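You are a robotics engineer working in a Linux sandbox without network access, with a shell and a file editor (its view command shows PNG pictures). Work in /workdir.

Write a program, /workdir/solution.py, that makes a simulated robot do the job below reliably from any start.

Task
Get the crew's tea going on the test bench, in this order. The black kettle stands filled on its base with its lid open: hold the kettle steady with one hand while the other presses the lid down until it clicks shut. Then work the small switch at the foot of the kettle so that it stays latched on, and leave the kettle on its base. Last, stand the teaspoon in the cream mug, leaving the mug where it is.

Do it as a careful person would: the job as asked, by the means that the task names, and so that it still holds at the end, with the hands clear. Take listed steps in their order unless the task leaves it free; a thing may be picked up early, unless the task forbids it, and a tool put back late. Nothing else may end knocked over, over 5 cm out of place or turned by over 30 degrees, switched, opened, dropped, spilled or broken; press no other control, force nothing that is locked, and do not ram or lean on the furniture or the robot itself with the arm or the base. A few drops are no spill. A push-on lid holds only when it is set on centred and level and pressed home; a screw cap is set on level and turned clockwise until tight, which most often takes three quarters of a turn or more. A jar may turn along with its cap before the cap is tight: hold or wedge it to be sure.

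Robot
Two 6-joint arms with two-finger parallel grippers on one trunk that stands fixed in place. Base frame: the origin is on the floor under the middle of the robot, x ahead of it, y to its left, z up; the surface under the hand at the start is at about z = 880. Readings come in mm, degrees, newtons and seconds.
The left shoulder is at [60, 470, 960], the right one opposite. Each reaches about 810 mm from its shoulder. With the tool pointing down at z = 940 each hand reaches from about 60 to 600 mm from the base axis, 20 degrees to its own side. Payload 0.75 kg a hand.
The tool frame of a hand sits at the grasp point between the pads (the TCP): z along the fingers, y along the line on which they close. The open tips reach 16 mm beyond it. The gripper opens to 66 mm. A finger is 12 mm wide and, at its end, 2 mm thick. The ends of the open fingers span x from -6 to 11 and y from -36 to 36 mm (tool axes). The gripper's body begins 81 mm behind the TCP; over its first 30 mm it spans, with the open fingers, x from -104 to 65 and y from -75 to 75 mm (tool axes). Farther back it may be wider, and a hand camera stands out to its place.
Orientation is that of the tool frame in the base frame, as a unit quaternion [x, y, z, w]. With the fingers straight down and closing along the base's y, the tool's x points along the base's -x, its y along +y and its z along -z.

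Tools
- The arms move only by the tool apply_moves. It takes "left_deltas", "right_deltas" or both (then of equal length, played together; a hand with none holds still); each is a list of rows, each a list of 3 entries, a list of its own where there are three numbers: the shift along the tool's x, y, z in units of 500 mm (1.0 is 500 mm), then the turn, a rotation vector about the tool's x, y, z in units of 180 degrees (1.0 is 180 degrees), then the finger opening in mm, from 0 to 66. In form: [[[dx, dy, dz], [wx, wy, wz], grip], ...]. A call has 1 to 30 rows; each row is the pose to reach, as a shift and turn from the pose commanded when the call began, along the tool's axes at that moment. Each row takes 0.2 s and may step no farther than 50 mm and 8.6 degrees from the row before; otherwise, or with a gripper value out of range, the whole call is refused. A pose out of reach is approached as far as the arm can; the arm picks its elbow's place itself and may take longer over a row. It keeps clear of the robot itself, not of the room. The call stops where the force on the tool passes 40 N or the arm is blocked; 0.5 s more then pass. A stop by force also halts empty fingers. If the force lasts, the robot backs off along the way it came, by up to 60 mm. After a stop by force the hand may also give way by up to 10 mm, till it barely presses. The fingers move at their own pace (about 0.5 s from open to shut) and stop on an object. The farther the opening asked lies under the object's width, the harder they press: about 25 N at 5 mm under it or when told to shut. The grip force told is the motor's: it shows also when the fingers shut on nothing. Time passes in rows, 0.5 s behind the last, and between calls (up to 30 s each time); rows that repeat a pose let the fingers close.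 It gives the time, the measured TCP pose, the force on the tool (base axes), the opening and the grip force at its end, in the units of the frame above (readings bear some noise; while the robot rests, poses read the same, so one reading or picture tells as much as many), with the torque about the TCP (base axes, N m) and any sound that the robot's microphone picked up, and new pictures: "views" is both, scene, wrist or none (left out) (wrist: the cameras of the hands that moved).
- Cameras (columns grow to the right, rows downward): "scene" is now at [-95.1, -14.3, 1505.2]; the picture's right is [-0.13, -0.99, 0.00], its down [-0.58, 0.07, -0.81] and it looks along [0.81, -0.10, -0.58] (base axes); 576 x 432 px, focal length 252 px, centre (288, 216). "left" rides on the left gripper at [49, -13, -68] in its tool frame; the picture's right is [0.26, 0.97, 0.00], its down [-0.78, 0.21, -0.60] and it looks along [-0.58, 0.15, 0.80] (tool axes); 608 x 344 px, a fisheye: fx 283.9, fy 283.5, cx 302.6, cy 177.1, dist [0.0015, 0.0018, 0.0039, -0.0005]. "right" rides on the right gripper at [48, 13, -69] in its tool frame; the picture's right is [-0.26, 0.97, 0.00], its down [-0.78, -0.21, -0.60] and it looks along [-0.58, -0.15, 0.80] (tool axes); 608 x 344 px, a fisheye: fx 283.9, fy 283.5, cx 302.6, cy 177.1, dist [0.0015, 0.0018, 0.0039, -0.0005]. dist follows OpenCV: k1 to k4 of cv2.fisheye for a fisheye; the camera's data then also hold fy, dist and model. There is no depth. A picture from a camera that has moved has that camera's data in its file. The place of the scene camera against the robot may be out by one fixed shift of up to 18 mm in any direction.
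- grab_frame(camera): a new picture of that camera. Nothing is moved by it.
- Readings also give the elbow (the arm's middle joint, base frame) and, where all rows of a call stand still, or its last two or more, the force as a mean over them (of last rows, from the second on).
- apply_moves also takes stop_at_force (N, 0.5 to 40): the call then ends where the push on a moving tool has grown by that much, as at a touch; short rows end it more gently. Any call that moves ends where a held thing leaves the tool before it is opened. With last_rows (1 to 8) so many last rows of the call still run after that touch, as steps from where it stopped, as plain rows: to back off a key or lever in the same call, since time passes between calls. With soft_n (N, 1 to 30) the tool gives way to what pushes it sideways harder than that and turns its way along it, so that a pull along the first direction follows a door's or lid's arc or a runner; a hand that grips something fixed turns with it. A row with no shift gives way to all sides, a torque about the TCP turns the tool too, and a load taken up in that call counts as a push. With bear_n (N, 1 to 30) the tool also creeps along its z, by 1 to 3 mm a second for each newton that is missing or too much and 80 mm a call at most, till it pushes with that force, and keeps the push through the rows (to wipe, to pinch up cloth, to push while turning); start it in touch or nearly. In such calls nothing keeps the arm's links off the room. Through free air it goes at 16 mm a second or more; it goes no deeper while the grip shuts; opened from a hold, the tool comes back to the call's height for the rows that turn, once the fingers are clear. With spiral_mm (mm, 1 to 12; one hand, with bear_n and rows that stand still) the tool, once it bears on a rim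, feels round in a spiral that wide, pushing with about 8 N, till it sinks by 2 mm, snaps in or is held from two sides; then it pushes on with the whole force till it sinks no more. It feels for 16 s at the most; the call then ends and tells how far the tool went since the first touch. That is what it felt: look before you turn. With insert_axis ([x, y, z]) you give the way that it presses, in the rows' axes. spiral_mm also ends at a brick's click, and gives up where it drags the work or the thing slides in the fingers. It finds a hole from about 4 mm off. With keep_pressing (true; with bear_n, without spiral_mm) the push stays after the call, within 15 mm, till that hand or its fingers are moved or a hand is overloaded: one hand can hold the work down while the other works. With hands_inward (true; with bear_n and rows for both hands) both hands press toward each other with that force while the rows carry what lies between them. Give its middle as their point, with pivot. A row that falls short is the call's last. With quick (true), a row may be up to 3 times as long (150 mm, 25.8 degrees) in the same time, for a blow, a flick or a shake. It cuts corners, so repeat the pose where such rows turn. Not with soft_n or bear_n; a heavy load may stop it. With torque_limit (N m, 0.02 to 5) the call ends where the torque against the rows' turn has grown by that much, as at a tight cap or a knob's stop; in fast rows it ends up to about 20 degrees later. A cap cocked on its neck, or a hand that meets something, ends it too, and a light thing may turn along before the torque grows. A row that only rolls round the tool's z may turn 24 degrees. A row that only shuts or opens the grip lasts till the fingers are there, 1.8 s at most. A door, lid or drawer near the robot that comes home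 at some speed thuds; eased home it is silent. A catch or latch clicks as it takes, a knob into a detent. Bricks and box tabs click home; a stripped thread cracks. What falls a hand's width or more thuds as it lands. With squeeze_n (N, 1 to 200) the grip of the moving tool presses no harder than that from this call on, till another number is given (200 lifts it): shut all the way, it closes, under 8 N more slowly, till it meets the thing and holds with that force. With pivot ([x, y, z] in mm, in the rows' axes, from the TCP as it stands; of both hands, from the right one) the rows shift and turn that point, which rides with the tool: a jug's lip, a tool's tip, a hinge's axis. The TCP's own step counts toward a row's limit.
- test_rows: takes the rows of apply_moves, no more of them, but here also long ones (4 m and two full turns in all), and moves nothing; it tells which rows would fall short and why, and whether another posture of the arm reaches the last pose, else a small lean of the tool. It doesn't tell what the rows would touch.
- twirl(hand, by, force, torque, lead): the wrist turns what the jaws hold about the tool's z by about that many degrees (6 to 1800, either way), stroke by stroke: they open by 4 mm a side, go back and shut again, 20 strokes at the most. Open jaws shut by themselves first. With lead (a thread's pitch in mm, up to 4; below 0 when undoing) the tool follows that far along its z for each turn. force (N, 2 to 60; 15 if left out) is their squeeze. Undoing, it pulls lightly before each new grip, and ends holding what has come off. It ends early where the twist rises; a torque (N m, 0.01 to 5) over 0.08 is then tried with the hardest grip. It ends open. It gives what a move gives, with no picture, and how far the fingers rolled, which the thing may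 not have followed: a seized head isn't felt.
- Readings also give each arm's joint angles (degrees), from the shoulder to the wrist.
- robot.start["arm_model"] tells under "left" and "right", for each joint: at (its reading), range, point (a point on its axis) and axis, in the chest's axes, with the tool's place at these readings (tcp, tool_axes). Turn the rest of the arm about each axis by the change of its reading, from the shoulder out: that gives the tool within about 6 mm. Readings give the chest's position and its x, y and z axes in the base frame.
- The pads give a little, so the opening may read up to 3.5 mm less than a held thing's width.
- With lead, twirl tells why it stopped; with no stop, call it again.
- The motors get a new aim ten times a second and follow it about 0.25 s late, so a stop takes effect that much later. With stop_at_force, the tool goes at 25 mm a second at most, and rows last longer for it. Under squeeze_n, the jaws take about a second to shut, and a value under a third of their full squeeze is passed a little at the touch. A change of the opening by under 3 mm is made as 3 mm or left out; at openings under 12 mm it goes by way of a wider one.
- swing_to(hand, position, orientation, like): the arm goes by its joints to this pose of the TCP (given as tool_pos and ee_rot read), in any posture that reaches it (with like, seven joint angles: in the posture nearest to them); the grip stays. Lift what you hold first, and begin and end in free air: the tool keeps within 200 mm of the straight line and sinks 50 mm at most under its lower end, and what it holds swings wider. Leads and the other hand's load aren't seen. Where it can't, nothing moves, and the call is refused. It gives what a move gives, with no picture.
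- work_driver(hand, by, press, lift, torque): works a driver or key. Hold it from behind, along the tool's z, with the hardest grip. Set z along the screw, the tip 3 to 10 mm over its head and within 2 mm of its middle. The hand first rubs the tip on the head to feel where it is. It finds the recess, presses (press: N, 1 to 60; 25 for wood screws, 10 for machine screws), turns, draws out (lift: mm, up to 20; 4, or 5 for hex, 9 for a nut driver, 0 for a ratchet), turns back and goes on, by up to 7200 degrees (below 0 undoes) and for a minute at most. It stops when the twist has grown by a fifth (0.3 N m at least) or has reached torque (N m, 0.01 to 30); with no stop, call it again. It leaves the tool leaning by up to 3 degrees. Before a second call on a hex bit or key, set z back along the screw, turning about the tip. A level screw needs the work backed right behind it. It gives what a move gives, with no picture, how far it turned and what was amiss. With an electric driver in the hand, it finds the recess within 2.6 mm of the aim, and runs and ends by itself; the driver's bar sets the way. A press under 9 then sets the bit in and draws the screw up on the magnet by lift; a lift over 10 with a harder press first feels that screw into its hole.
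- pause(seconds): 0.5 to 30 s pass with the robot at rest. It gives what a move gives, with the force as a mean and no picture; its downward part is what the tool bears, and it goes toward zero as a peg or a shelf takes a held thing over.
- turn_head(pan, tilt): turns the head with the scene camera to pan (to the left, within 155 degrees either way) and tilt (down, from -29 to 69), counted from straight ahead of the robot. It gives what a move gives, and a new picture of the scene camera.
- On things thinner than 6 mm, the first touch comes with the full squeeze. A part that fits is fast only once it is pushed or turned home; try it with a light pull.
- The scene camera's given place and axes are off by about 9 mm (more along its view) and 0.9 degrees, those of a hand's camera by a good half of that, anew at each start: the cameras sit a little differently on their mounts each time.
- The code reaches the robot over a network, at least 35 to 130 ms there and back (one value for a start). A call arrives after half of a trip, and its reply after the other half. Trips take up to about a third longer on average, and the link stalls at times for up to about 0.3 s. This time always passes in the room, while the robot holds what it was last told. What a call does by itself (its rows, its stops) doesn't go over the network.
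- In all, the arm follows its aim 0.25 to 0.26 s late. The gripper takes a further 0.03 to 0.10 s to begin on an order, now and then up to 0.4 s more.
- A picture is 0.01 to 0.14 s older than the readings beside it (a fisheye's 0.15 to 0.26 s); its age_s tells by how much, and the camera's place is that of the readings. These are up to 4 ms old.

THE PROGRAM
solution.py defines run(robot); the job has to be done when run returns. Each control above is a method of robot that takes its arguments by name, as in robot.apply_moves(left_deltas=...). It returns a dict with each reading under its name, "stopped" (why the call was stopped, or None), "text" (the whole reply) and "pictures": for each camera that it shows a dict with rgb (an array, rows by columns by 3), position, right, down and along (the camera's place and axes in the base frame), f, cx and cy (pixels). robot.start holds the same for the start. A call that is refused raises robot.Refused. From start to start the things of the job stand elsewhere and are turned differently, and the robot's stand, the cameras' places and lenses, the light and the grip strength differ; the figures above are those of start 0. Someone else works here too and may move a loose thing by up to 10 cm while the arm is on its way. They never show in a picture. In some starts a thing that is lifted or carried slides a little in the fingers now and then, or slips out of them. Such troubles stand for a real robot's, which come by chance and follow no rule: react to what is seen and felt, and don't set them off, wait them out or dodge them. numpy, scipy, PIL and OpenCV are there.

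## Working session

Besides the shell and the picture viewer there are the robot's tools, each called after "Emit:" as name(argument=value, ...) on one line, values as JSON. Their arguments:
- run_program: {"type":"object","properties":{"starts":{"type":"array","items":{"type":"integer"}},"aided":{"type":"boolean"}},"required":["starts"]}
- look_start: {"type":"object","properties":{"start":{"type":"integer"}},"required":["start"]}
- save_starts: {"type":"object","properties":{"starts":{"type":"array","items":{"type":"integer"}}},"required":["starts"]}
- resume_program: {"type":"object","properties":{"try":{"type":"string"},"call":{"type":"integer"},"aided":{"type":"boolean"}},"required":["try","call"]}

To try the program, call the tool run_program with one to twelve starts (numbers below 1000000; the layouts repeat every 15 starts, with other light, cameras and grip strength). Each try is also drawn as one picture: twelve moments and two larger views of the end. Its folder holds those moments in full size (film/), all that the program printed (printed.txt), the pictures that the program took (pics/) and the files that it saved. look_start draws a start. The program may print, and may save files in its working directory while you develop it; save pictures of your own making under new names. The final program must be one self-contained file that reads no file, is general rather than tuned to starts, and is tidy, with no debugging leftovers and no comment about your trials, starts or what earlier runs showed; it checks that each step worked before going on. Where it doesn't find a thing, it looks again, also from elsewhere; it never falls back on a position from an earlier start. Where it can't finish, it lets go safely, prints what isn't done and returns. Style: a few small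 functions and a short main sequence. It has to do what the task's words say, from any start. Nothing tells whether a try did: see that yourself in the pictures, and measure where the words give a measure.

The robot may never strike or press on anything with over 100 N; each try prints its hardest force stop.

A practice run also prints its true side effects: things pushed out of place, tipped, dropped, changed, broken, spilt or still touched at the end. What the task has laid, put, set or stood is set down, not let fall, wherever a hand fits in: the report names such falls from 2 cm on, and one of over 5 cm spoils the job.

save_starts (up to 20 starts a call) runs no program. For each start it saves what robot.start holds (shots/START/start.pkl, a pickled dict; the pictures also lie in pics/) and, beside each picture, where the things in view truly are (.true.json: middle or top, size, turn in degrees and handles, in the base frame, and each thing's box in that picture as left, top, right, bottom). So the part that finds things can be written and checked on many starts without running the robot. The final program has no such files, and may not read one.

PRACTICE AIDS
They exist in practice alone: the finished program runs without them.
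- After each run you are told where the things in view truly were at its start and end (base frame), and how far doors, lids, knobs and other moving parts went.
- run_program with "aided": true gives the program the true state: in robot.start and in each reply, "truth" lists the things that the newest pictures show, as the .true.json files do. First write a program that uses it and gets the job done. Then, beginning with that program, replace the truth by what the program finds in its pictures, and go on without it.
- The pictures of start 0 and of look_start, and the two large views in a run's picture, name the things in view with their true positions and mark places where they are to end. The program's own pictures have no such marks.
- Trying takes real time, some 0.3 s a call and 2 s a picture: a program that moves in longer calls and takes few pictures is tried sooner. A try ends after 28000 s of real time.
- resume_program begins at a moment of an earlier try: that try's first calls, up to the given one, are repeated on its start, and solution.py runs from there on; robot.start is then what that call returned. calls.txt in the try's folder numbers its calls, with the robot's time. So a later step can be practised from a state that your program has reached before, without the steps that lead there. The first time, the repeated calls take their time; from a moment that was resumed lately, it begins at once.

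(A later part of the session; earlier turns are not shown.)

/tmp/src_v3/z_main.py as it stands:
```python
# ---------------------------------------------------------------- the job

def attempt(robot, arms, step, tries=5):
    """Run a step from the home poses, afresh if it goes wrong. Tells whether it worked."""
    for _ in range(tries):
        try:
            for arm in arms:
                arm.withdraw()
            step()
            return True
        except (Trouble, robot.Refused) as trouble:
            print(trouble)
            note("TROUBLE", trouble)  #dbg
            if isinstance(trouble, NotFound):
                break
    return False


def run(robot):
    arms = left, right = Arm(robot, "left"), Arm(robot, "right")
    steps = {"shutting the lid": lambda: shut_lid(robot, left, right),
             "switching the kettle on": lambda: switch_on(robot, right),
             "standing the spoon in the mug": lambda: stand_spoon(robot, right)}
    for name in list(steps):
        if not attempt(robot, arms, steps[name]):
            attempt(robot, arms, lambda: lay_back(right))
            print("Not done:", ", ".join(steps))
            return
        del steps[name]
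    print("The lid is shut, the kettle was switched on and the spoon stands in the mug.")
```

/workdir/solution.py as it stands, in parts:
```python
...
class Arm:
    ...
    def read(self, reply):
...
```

```bash
cd /workdir; sed -n 420,760p solution.py
```

```text
def arched(begin, end):
    """A path in joint angles that rises on its way."""
    height = min(1.0, abs(end - begin).max() / 40)
    return list(np.linspace(begin, end, 12) + height * np.outer(np.sin(np.linspace(0, np.pi, 12)), RISE))[1:]


class Arm:
    """One arm with its gripper and camera."""

    def __init__(self, robot, side):
        self.robot, self.side = robot, side
        model = robot.start["arm_model"][side]
        chest = frame(robot.start["chest position"], np.transpose(robot.start["chest axes"]))
        self.zero, self.limits = (np.array(model[key])[JOINTS] for key in ("at", "range"))
        self.points = apply(chest, model["point"])[JOINTS]
        self.axes = unit(np.array(model["axis"]) @ chest[:3, :3].T)[JOINTS]
        self.tool = chest @ frame(model["tcp"], Rot.from_matrix(np.transpose(model["tool_axes"])).as_matrix())
        self.way, self.opening, self.clicks = np.zeros(6), OPEN, 0
        self.load = None  # the pose of a carried thing in the tool frame
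        self.taken_from = None  # the joint angles at which it was picked up
        self.read(robot.start)
        self.home = self.joints
        self.camera = camera_offset(robot.start["pictures"][side], self.pose)

    def read(self, reply):
        side = self.side
        self.pose = frame(reply[side + "_tool_pos"], Rot.from_quat(reply[side + "_ee_rot"]).as_matrix())
        self.joints = self.nearest(self.pose, np.array(reply[side + "_joint angles"])[JOINTS], 0)[0]
        self.width, self.stopped = reply[side + "_grip_width"], reply.get("stopped")
        self.clicks += "click" in str(reply.get("heard"))
        if self.width < EMPTY:
            self.load = None

    def chain(self, joints):
        """Tool pose, and a point and an axis for each joint."""
        spins = Rot.from_rotvec(self.axes * np.radians(joints - self.zero)[:, None]).as_matrix()
        link, points, axes = frame(), [], []
        for point, axis, spin in zip(self.points, self.axes, spins):
            points.append(apply(link, point))
            axes.append(link[:3, :3] @ axis)
            link = link @ frame(point - spin @ point, spin)
        return link @ self.tool, np.array(points), np.array(axes)

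    def nearest(self, pose, joints, margin):
        """Joint angles near the given ones that come closest to a pose, and what they miss it by."""
        for _ in range(40):
            now, points, axes = self.chain(joints)
            miss = np.r_[(pose - now)[:3, 3], 200 * Rot.from_matrix(pose[:3, :3] @ now[:3, :3].T).as_rotvec()]
            if np.linalg.norm(miss) < 0.1:
                break
            rates = np.c_[np.cross(axes, now[:3, 3] - points), 200 * axes]
            step = np.degrees(np.linalg.solve(rates @ rates.T + 100 * np.eye(6), rates @ miss))
            joints = np.clip(joints + step / max(1, abs(step).max() / 25), *(self.limits + [margin, -margin]).T)
        return joints, np.linalg.norm(miss)

    def solve(self, poses, joints, margin=2.5):
        """Joint angles for one pose after the other, as far as they are within reach."""
        path = []
        for pose in poses:
            joints, miss = self.nearest(pose, joints, margin)
            if miss > 1.5:
                break
            path.append(joints)
        return path

    def follow(self, path, pace=35.0):
        """Run through joint positions at `pace` mm a row, leading each joint by its friction."""
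        aims = [self.joints + SAG + FRICTION * self.way]
        for last, joints in zip([self.joints, *path], path):
            self.way = np.clip(self.way + (joints - last) / 0.1, -1, 1)
            begin, end = aims[-1], joints + SAG + FRICTION * self.way
            probes = [self.chain(angles)[0] for angles in np.linspace(begin, end, 5)]
            distance, angle = 4 * np.max([gap(a, b) for a, b in zip(probes, probes[1:])], 0)
            count = int(max(distance / pace, angle / 6, abs(end - begin).max() / 9)) + 1
            aims += list(np.linspace(begin, end, count + 1)[1:])
        poses = [self.chain(joints)[0] for joints in aims + aims[-1:]]
        for i in range(0, len(poses) - 1, 30):
            self.send([np.linalg.inv(poses[i]) @ pose for pose in poses[i + 1:i + 31]])

    def send(self, steps, **options):
        rows = [[(step[:3, 3] / 500).round(6).tolist(),
                 (Rot.from_matrix(step[:3, :3]).as_rotvec() / np.pi).round(6).tolist(), self.opening] for step in steps]
        self.read(self.robot.apply_moves(**{self.side + "_deltas": rows}, **options))
        if self.stopped:
            self.way = np.zeros(6)
            raise Trouble(f"the {self.side} hand was stopped: {self.stopped}")

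    def move(self, *poses, pace=35.0, fully=True):
        """Move in straight lines; if not `fully`, only as far as the arm reaches."""
        line = []
        for begin, end in zip([self.pose, *poses], poses):
            distance, angle = gap(begin, end)
            count = int(max(distance / (0.7 * pace), angle / 4)) + 1
            line += [between(begin, end, (i + 1) / count) for i in range(count)]
        path = self.solve(line, self.joints, margin=1)
        if fully and len(path) < len(line):
            raise Trouble(f"the {self.side} hand cannot reach a pose it needs")
        self.follow(path, pace)

    def reach(self, pose, pace=35.0, within=2.0):
        """Move to a pose through free air, and correct what the soft joints leave over."""
        for _ in range(4):
            self.move(pose, pace=pace)
            if gap(self.pose, pose)[0] < within:
                break

    def press(self, poses, done):
        """Go down through poses till `done`, given how far the hand is held up, says so."""
        for pose in poses:
            self.move(pose, pace=5)
            if done((self.pose - pose)[2, 3]):
                return pose
        return None

    def grip(self, opening, squeeze=200):
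        self.opening = opening
        self.send([frame()], squeeze_n=squeeze)
        return self.width

    def look(self):
        picture = self.robot.grab_frame(camera=self.side)["pictures"][self.side]
        fingers = [apply(self.pose, part) for part in finger_shape(self.width)]
        return View(picture, self.camera, self.pose[:3, 3], fingers)

    def at_home(self):
        return abs(self.joints - self.home).max() < 5

    def back_off(self):
        """Let go of all but a carried thing, back away and rise above the kettle."""
        if self.at_home():
            return
        if self.load is None:
            if self.opening < OPEN:
                self.grip(OPEN)
            self.move(self.pose @ shift(z=-100), pace=25, fully=False)
        if self.pose[2, 3] < BENCH + 265:
            self.move(shift(z=BENCH + 270 - self.pose[2, 3]) @ self.pose, fully=False)

    def go_home(self):
        if not self.at_home():
            self.back_off()
            self.follow(arched(self.joints, self.home))


# ---------------------------------------------------------------- the kettle

FIRST_LOOK = [20, 20, 15, 3, 3, 3, 3]  # how far off a guess may be: shift, heading, tilt of the hand
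NEXT_LOOK = [10, 10, 10, 2, 2, 2, 2]
LAST_LOOK = [6, 6, 6, 1.5, 1.5, 1.5, 1.5]


def fit_open(view, guess, spread):
    return fit(view, view.light, kettle_shape(LID_OPEN), guess, spread, 4.5 * spread[0], rounds=3)


def fit_shut(view, guess, spread):
    return fit(view, view.light, kettle_shape(0), guess, spread, 4.5 * spread[0], rounds=3)


def fit_lid(view, guess, spread):
    """Seen edge on, the lid has dark seams that would pass for its outline, so they are filled first."""
    image = cv2.morphologyEx(view.light, cv2.MORPH_CLOSE, cv2.getStructuringElement(cv2.MORPH_ELLIPSE, (7, 7)))
    return fit(view, image, kettle_shape(LID_OPEN), guess, spread, 4.5 * spread[0], tries=2, rounds=5)


def measure_kettle(arm, kettle, station, fitter, spread):
    """Measure the kettle from a station given in its own frame, and again while the result surprises."""
    for _ in range(4):
        guess = kettle
        arm.reach(guess @ station, within=8)
        view = arm.look()
        kettle, match = fitter(view, guess, spread)
        if match < 0.55:
            break
        if gap(guess @ station, kettle @ station)[0] < 2.3 * spread[0]:
            return kettle
    raise Trouble(f"the {arm.side} hand's camera does not show the kettle where it should be")


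def hold_kettle(arm, kettle):
    """Grip the handle. Gives the kettle as this hand finds it."""
    grip = frame(HANDLE_GRIP) @ aim(90, 40, 180)
    arm.move(shift(30, 120, 40) @ frame(arm.pose[:3, 3]) @ aim(40, 60, 100))
    kettle = measure_kettle(arm, kettle, grip @ shift(z=-150), fit_open, FIRST_LOOK)
    kettle = measure_kettle(arm, kettle, grip @ shift(z=-55), fit_open, LAST_LOOK)
    arm.reach(kettle @ grip, pace=12)
    if not 15 < arm.grip(0) < 32:
        raise Trouble("the kettle's handle is not between the fingers")
    return levelled(kettle, HANDLE_GRIP)


def on_knob(lid_angle, slant):
    """The tool's pose on the lid's knob, in the kettle's frame.

    `slant` is its angle to the open lid. The less that is, the farther out the fingers keep to clear the lid.
    """
    swivel, dip = np.interp(lid_angle, [30, LID_OPEN], [0, 12]), np.interp(lid_angle, [0, 45], [28, slant])
    return HINGE @ turn("x", lid_angle) @ frame(KNOB + (3 - slant / 5) * UP) @ aim(swivel, dip, 0) @ shift(-3.5, 0, -8)


def take_knob(arm, kettle):
    """Shut the fingers lightly on the open lid's knob. Gives the kettle as this hand finds it, and the slant."""
    station = shift(-130, 45, -5) @ on_knob(LID_OPEN, 0) @ turn("x", 35)
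    arm.follow([arm.nearest(kettle @ shift(-20, 45, 40) @ station, arm.home + [80, 20, 0, -80, -20, 0], 3)[0]])
    kettle = measure_kettle(arm, kettle, station, fit_lid, FIRST_LOOK)
    for slant in range(10, -3, -2):
        if arm.solve([kettle @ shift(6, -4) @ on_knob(LID_OPEN, slant)], arm.joints):
            break
    kettle = measure_kettle(arm, kettle, shift(-90, 15) @ on_knob(LID_OPEN, slant), fit_lid, NEXT_LOOK)
    for least in (22, 22, 18):  # the knob is 24 wide: less is felt where the fingers hold only its rim
        kettle = measure_kettle(arm, kettle, shift(-45) @ on_knob(LID_OPEN, slant), fit_lid, LAST_LOOK)
        arm.grip(50)
        arm.reach(kettle @ on_knob(LID_OPEN, slant), pace=10, within=3)
        if least < arm.grip(0, squeeze=6) < 27:
            return kettle, slant
        arm.grip(50)
    raise Trouble("the lid's knob is not between the fingers")


def shut_lid(survey, left, right):
    """The right hand holds the handle while the left one leads the lid down and presses it home."""
    left.go_home()
    if left.clicks + right.clicks:
        return
    kettle = hold_kettle(right, survey.find("open kettle"))
    kettle, slant = take_knob(left, kettle)
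    try:
        left.move(*(kettle @ on_knob(angle, slant) for angle in range(76, 21, -6)), pace=12)
    except Trouble:
        if left.width > EMPTY:  # else the knob has slipped out, and the shut fingers press on it
            raise
    way_home = [kettle @ on_knob(angle, slant) for angle in range(16, -25, -4)]
    left.press(way_home, lambda lag: lag > (2 if left.clicks else 15))
    left.grip(50)
    left.move(shift(z=40) @ left.pose, fully=False)
    if not left.clicks:
        raise Trouble("the lid did not click")


def lamp_lit(view, kettle):
    """Whether the switch glows blue."""
    blue = cv2.GaussianBlur(view.colour[..., 2] - view.colour[..., 0], (0, 0), 2.5)
    paddle = apply(kettle @ SWITCH, SWITCH_TOP + box(range(-20, 7), range(-12, 13), [-4]))
    return (view.sample(blue, paddle - view.eye) > np.median(blue) + 0.15).any()


def switch_on(survey, arm):
    """Press the switch down with the shut fingers till it clicks, and see that its lamp stays lit."""
    on_switch = SWITCH @ frame(SWITCH_TOP) @ aim(140, 52, 90) @ shift(-3.5, 0, -16)
    near = shift(z=8) @ on_switch @ shift(z=-45)
    kettle = measure_kettle(arm, survey.find("kettle"), shift(-175, 0, 180) @ aim(17, 52, 100), fit_shut, FIRST_LOOK)
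    kettle = measure_kettle(arm, kettle, near, fit_shut, LAST_LOOK)
    if not lamp_lit(arm.look(), kettle):
        arm.grip(0)
        arm.reach(shift(z=22) @ kettle @ on_switch, pace=12, within=8)
        before, way_down = arm.clicks, [shift(z=z) @ kettle @ on_switch for z in range(8, -25, -4)]
        arm.press(way_down, lambda lag: arm.clicks > before or lag > 10)
        arm.move(shift(z=22) @ kettle @ on_switch, kettle @ near)
        arm.grip(OPEN)
    if not lamp_lit(arm.look(), kettle):
        raise Trouble("the switch's lamp is not lit")
    arm.go_home()


# ---------------------------------------------------------------- the spoon

PINCH_AT = np.array([-32.0, 0.0, 0.0])  # where the fingertips meet the bench, in the spoon's frame
LIFT = 140.0
FLAT = 4.0  # at a smaller opening the handle is held by its faces rather than its edges
OVER_MUG = shift(z=MUG_HEIGHT + 30)
FINGERS = box([-5, 10], [-16, 16], [16])
HAND = np.vstack([box([-25, 22], [-48, 0, 48], [-40]), box([-104, -60, -20, 20, 65], [-75, -25, 25, 75], [-81, -115]),
                  ring(50, -160, n=8), ring(50, -215, n=8)])


def clearance(points, kettle, mug):
    """Least distance of points from the kettle and from the mug, whichever way its handle stands."""
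    posts = [(kettle, 90, 30), (kettle, 75, 245), (kettle @ shift(y=-100), 38, 210),
             (kettle @ SWITCH @ shift(112), 20, 45), (mug, MUG_RADIUS, MUG_HEIGHT), (mug, 72, 80)]
    heights = points[:, 2] - BENCH
    return min(np.maximum(np.linalg.norm(points[:, :2] - foot[:2, 3], axis=1) - radius, heights - height).min()
               for foot, radius, height in posts)


def crowding(arm, path, points, kettle, mug):
    """A cost that grows as the forearm, or points that ride with the tool, come near the kettle or the mug."""
    cost = 0
    for joints in path:
        pose, hinges, _ = arm.chain(joints)
        forearm = np.linspace(hinges[2], apply(pose, [0, 0, -200]), 6) - 60 * UP
        cost += max(0, 35 - clearance(np.vstack([apply(pose, points), forearm]), kettle, mug)) ** 2 / 6
    return cost


def pinch(lean, skew):
    """The tool's pose at the spoon's handle, in the spoon's frame, with the fingertips on the bench."""
    return frame(PINCH_AT) @ aim(skew, 90 - lean, 0) @ shift(-8.5, 0, -16)


def swung(aside, down):
    """The spoon, in its own frame, swung about the pinch."""
    return frame(PINCH_AT) @ turn("z", aside) @ turn("y", down) @ frame(-PINCH_AT)


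def standing(heading, load):
    """The tool's pose, in the mug's frame, that stands the spoon on the mug's floor."""
    spoon = turn("z", heading + 180) @ shift(10, 0, MUG_FLOOR + 4) @ turn("y", 78) @ frame(-SPOON_TIP)
    return spoon @ np.linalg.inv(load)


def sighting(heading, load):
    """A pose much like that one, from which the mug shows above the fingers and beside the spoon."""
    dip = np.degrees(np.arcsin(-standing(heading, load)[2, 2]))
    return shift(z=MUG_HEIGHT) @ aim(heading, min(dip + 22, 60), 180) @ shift(20, -45, -160)


def plan_pinch(arm, spoon, kettle, mug):
    """The best lean and skew for taking the spoon, and the joint angles above it."""
    plans = []
    for lean in (10, 20, 0, 30, 37):
        for skew, roll in ((0, 100), (0, -100), (14, 100), (-14, -100), (14, -100), (-14, 100)):
            pose = spoon @ pinch(lean, skew)
            poses = [pose @ shift(20, 0, -150), pose @ shift(z=-60), pose, shift(z=LIFT) @ pose]
            path = arm.solve(poses, arm.home + [45, 30, 0, 0, -30, roll], margin=8)
            if len(path) == len(poses) and min(joints[4] for joints in path) > 12:
                cost = crowding(arm, path, np.vstack([FINGERS, HAND]), kettle, mug)
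                plans.append((cost + (lean - 14) ** 2 / 10 + 20 * abs(skew), lean, skew, path[0]))
    if not plans:
        raise Trouble("the spoon lies out of reach")
    return min(plans, key=lambda plan: plan[0])[1:]


def plan_standing(arm, kettle, mug):
    """The best heading for standing the spoon in the mug, and the joint angles from which to see the mug."""
    plans, points = [], np.vstack([FINGERS, HAND, apply(arm.load, SPOON_TIP)])
    for heading in range(-30, 151, 15):
        pose = mug @ standing(heading, arm.load)
        poses = [mug @ sighting(heading, arm.load), OVER_MUG @ pose, pose]
        for roll in (130, -130):
```

```bash
cd /workdir; sed -n 760,1100p solution.py
```

```text
        for roll in (130, -130):
            path = arm.solve(poses, arm.home + [30, 30, 0, 0.4 * roll, -50, roll], margin=8)
            if len(path) == len(poses) and min(joints[4] for joints in path) > 20:
                cost = crowding(arm, path, HAND[6:], kettle, mug)
                cost += crowding(arm, arched(arm.joints, path[0]), points, kettle, mug)
                plans.append((cost + abs(path[0] - arm.joints).sum() / 10 + abs(heading - 75) / 3, heading, path[0]))
    if not plans:
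        raise Trouble("the mug stands out of reach")
    return min(plans, key=lambda plan: plan[0])[1:]


def handle_end(view, image, spoon):
    """How far along the spoon's axis the end of its handle shows from where it should be."""
    offsets = np.arange(40, -7, -1)
    line = apply(spoon, box(offsets + SPOON_END, [-2, 0, 2], [2])).reshape(-1, 3, 3)
    metal = np.nan_to_num(-2 * view.sample(image, line - view.eye).mean(1) - 0.5)
    return offsets[np.cumsum(metal + 0.01 * np.sign(offsets)).argmax()]


def measure_spoon(view, guess, search):
    image = not_metal(view)
    spoon, match = fit(view, image, SPOON, guess, [10, 10, 1.5, 4, 2, 2, 2], search)
    if match < 0.42:
        raise Trouble("the hand's camera does not show the spoon where it should be")
    spoon = levelled(spoon @ shift(handle_end(view, image, spoon)), PINCH_AT)
    return shift(z=BENCH - spoon[2, 3]) @ spoon


def search_spoon(arm, guess):
    """The spoon's pose by the hand's camera, even if it has been moved."""
    view = arm.look()
    rough, match = spot_spoon(view, guess[:2, 3], (160, 160))
    if match < (0.25 if gap(rough, guess)[0] < 50 else 0.4):
        raise Trouble("the hand's camera does not show the spoon")
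    return measure_spoon(view, rough, 12)


def pinch_spoon(arm, spoon, grasp):
    """Close in on the handle, lower the fingertips till they feel the bench, and shut them."""
    arm.reach(spoon @ grasp @ shift(z=-55), within=8)
    spoon = measure_spoon(arm.look(), spoon, 36)
    arm.opening = 38
    arm.reach(shift(z=13) @ spoon @ grasp, pace=18, within=6)
    pose = measure_spoon(arm.look(), spoon, 24) @ grasp
    arm.opening = 24
    arm.move(shift(z=6) @ pose, pace=5)
    pressed = arm.press([shift(z=z) @ pose for z in range(2, -24, -4)], lambda lag: lag > 3)
    if pressed is None:
        raise Trouble("the bench was not felt")
    arm.send([np.linalg.inv(pressed) @ arm.pose] * 2)
    if not EMPTY < arm.grip(0) < 12:
        raise Trouble("the spoon is not between the fingers")


def lift_spoon(arm, load):
    """Lift the spoon. If the fingers have rolled it on its side, its bowl points aside: see which way."""
    arm.load, arm.taken_from = load, arm.joints
    arm.move(shift(z=LIFT) @ arm.pose, pace=20)
    check_load(arm)
    if arm.width < FLAT:
        view = arm.look()

        def match(way):
            rolled = frame(PINCH_AT + 7.4 * UP) @ turn("y", -5.3) @ turn("x", 90 * way) @ turn("y", 9.4)
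            guess = arm.pose @ load @ rolled @ frame(-PINCH_AT - 4.5 * UP)
            return fit(view, not_metal(view), SPOON[1:3], guess, [1, 1, 1, 0.5, 0.5, 0.5, 0.5], 6, 1)[1]

        arm.load = load @ swung(8.6 * max((1, -1), key=match), -6)


def take_spoon(arm, spoon, kettle, mug):
    """Pick the spoon up, anew if it is moved, missed or lost."""
    arm.back_off()
    for _ in range(5):
        lean, skew, above = plan_pinch(arm, spoon, kettle, mug)
        arm.opening = OPEN
        arm.follow(arched(arm.joints, above))
        planned, spoon = spoon, search_spoon(arm, spoon)
        distance, angle = gap(planned, spoon)
        if distance > 45 or angle > 15:
            continue
        try:
            pinch_spoon(arm, spoon, pinch(lean, skew))
            return lift_spoon(arm, np.linalg.inv(pinch(lean, 0)))
        except Trouble as trouble:
            if arm.load is not None:
                raise
            print(trouble)
            arm.grip(38)
            arm.move(spoon @ pinch(lean, skew) @ shift(z=-120), fully=False)
    raise Trouble("the spoon could not be picked up")


def lay_back(arm):
    """Put a held spoon down where it was taken."""
    if arm.load is not None:
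        place = arm.chain(arm.taken_from)[0]
        arm.follow(arched(arm.joints, arm.nearest(shift(z=LIFT) @ place, arm.taken_from, 1)[0]))
        arm.move(shift(z=6) @ place, pace=14)
        arm.grip(34)
        arm.load = None


def check_load(arm):
    if arm.load is None:
        raise Trouble("the spoon has slipped from the fingers")


def measure_load(arm, view):
    """How the spoon has swung in the fingers: through the gap between them, its bowl is a glittering patch."""
    if arm.width < FLAT:
        return arm.load
    glitter = np.minimum(abs(cv2.Laplacian(cv2.GaussianBlur(view.colour[..., 1], (0, 0), 1), cv2.CV_32F)) / 0.04, 1)
    side = np.sign(apply(np.linalg.inv(arm.pose @ arm.load), view.eye)[1])
    strips = SPOON_BOWL + box([-16, -8, 0, 8, 16, 36, 42, 48], -side * np.arange(-3, 19, 1.5), [0]).reshape(8, -1, 3)

    def match(load):
        seen = np.nan_to_num(view.sample(glitter, apply(arm.pose @ load, strips) - view.eye))
        on_bowl, past_tip = seen[:5].mean(0), seen[5:].mean(0)
        return np.convolve(on_bowl - past_tip, np.full(5, 0.2), "valid").max()

    loads = [arm.load @ swung(0, down) for down in range(-15, 31)]
    load, score = best_of((load, match(load) - gap(load, arm.load)[1] / 100) for load in loads)
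    return load if score > 0.6 else arm.load


def measure_mug(view, guess):
    mug, match = fit(view, view.not_cream, MUG, guess, [20, 20, 15, 0.01, 2, 2, 2], search=90, tries=4)
    if match < 0.6:
        raise Trouble("the hand's camera does not show the mug where it should be")
    return levelled(mug, MUG_HEIGHT * UP)


def look_past_spoon(arm):
    check_load(arm)
    view = arm.look()
    view.hiders += [apply(arm.pose @ arm.load, part) for part in SPOON]
    return view


def mug_below(view, mug):
    """Whether the mug's colour shows past the fingers and the spoon, where its mouth should be."""
    mouth = apply(mug, lathe(*((radius, MUG_HEIGHT) for radius in range(4, 48, 2)))) - view.eye
    for part in view.hiders:
        mouth = mouth[(unit(mouth) @ cone(part - view.eye)[1].T).max(1) > 0]
    yellow = cv2.GaussianBlur(view.colour[..., 1] - view.colour[..., 2], (0, 0), 1.5)
    seen = view.sample(yellow - np.median(yellow), mouth)
    return np.sum(seen > 0.07) >= np.isfinite(seen).sum() // 30


def spoon_shows(view, mug):
    """Whether a thin line crosses the mug's far inside wall."""
    away = np.degrees(np.arctan2(*(mug[:3, 3] - view.eye)[1::-1]))
    wall = [ring(MUG_RADIUS - 4, z, n=200)[60:141] for z in range(62, 88, 3)]
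    shade = view.sample(view.colour[..., 1], apply(frame(mug[:3, 3]) @ turn("z", away - 180), wall) - view.eye)
    lines = np.nan_to_num(abs(2 * shade[:, 4:-4] - shade[:, :-8] - shade[:, 8:]))
    return np.median(lines.max(1)) > 0.16


def fetch_spoon(survey, arm):
    """Hold the spoon upright beside the mug. Gives the mug as this hand finds it, and the hand's heading."""
    kettle, mug = survey.find("kettle"), survey.find("mug")
    if arm.load is None:
        take_spoon(arm, survey.find("spoon"), kettle, mug)
    heading, joints = plan_standing(arm, kettle, mug)
    arm.follow(arched(arm.joints, joints))
    return measure_mug(look_past_spoon(arm), mug), heading


def carry_over_mug(arm, mug, heading):
    """Bring the spoon over the mug. Gives the mug, and the tool's pose for standing the spoon in it."""
    for again in range(3):
        arm.reach(mug @ sighting(heading, arm.load), within=8)
        view = look_past_spoon(arm)
        before, mug = mug, measure_mug(view, mug)
        off_bench = mug[2, 3] - BENCH  # partly true for this hand, and partly a trick of its camera's lean
        pose = shift(z=-off_bench / 2) @ mug @ standing(heading, measure_load(arm, view))
        arm.reach(OVER_MUG @ pose, within=4)
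        if mug_below(look_past_spoon(arm), mug) or again and gap(before, mug)[0] < 12:
            return mug, pose
    raise Trouble("the mug does not stay under the spoon")


def stand_spoon(survey, arm):
    """Lower the spoon into the mug, let go, and see that it stands there."""
    mug, pose = carry_over_mug(arm, *fetch_spoon(survey, arm))
    try:
        arm.move(pose, pace=12)
    except Trouble:
        if arm.load is not None:  # else it may have slid into the mug, which is looked at below
            raise
    arm.grip(30)
    arm.load = None
    arm.move(shift(z=50) @ arm.pose @ shift(z=-75), pace=18, fully=False)
    arm.grip(OPEN)
    view = arm.look()
    if not spoon_shows(view, measure_mug(view, mug)):
        raise Trouble("the spoon does not show in the mug")
    arm.move(arm.pose @ shift(z=-80), fully=False)



# ---------------------------------------------------------------- the job

STEPS = ["shutting the lid", "switching the kettle on", "standing the spoon in the mug"]


def attempt(step, survey, *arms):
    """Run a step, and afresh with new pictures if it goes wrong. Tells whether it worked."""
    for _ in range(5):
        try:
            step(survey, *arms)
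            return True
        except (Trouble, survey.robot.Refused) as trouble:
            print(trouble)
            survey.forget()
            if isinstance(trouble, NotFound):
                break
    return False


def give_up(survey):
    survey.clear_view()
    lay_back(survey.right)
    survey.clear_view()


def do_steps(survey, left, right):
    """Gives the steps that are left undone."""
    if not attempt(shut_lid, survey, left, right):
        return STEPS
    attempt(fetch_spoon, survey, right)  # picked up early, so that the job ends before the kettle boils
    if not attempt(switch_on, survey, left):
        return STEPS[1:]
    if not attempt(stand_spoon, survey, right):
        return STEPS[2:]
    return []


def run(robot):
    left, right = Arm(robot, "left"), Arm(robot, "right")
    survey = Survey(robot, left, right)
    undone = do_steps(survey, left, right)
    if undone:
        attempt(give_up, survey)
        print("Not done:", ", ".join(undone))
    else:
        print("The lid is shut, the kettle was switched on and the spoon stands in the mug.")
```

```bash
cd /workdir; head -3 src/z_main.py | cat -A | head -3; sed -i '1{/^$/d}' src/z_main.py; dev/build.sh final; awk 'length>120' solution.py | wc -l; python3 -m pyflakes solution.py 2>&1 | head; python3 - <<'E'
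import re,ast
s=open('/workdir/solution.py').read()
print('triple blank', len(re.findall(r'\n\n\n\n',s)))
t=ast.parse(s)
names=[]
for n in ast.walk(t):
    if isinstance(n,(ast.FunctionDef,ast.ClassDef)): names.append(n.name)
for n in t.body:
    if isinstance(n,ast.Assign):
        for x in ast.walk(n.targets[0]):
            if isinstance(x,ast.Name): names.append(x.id)
for n in names:
    if len(re.findall(r'\b'+n+r'\b',s))<2: print('unused',n)
E
grep -n 'dbg\|open(\|pickle\|truth' solution.py; rm -rf /tmp/src_v8; cp -r src /tmp/src_v8; cp solution.py /tmp/final_v8.py
```

```text
$
# ---------------------------------------------------------------- the job$
$
1006 solution.py
0
python3.13: No module named pyflakes
triple blank 0
573:def fit_open(view, guess, spread):
```

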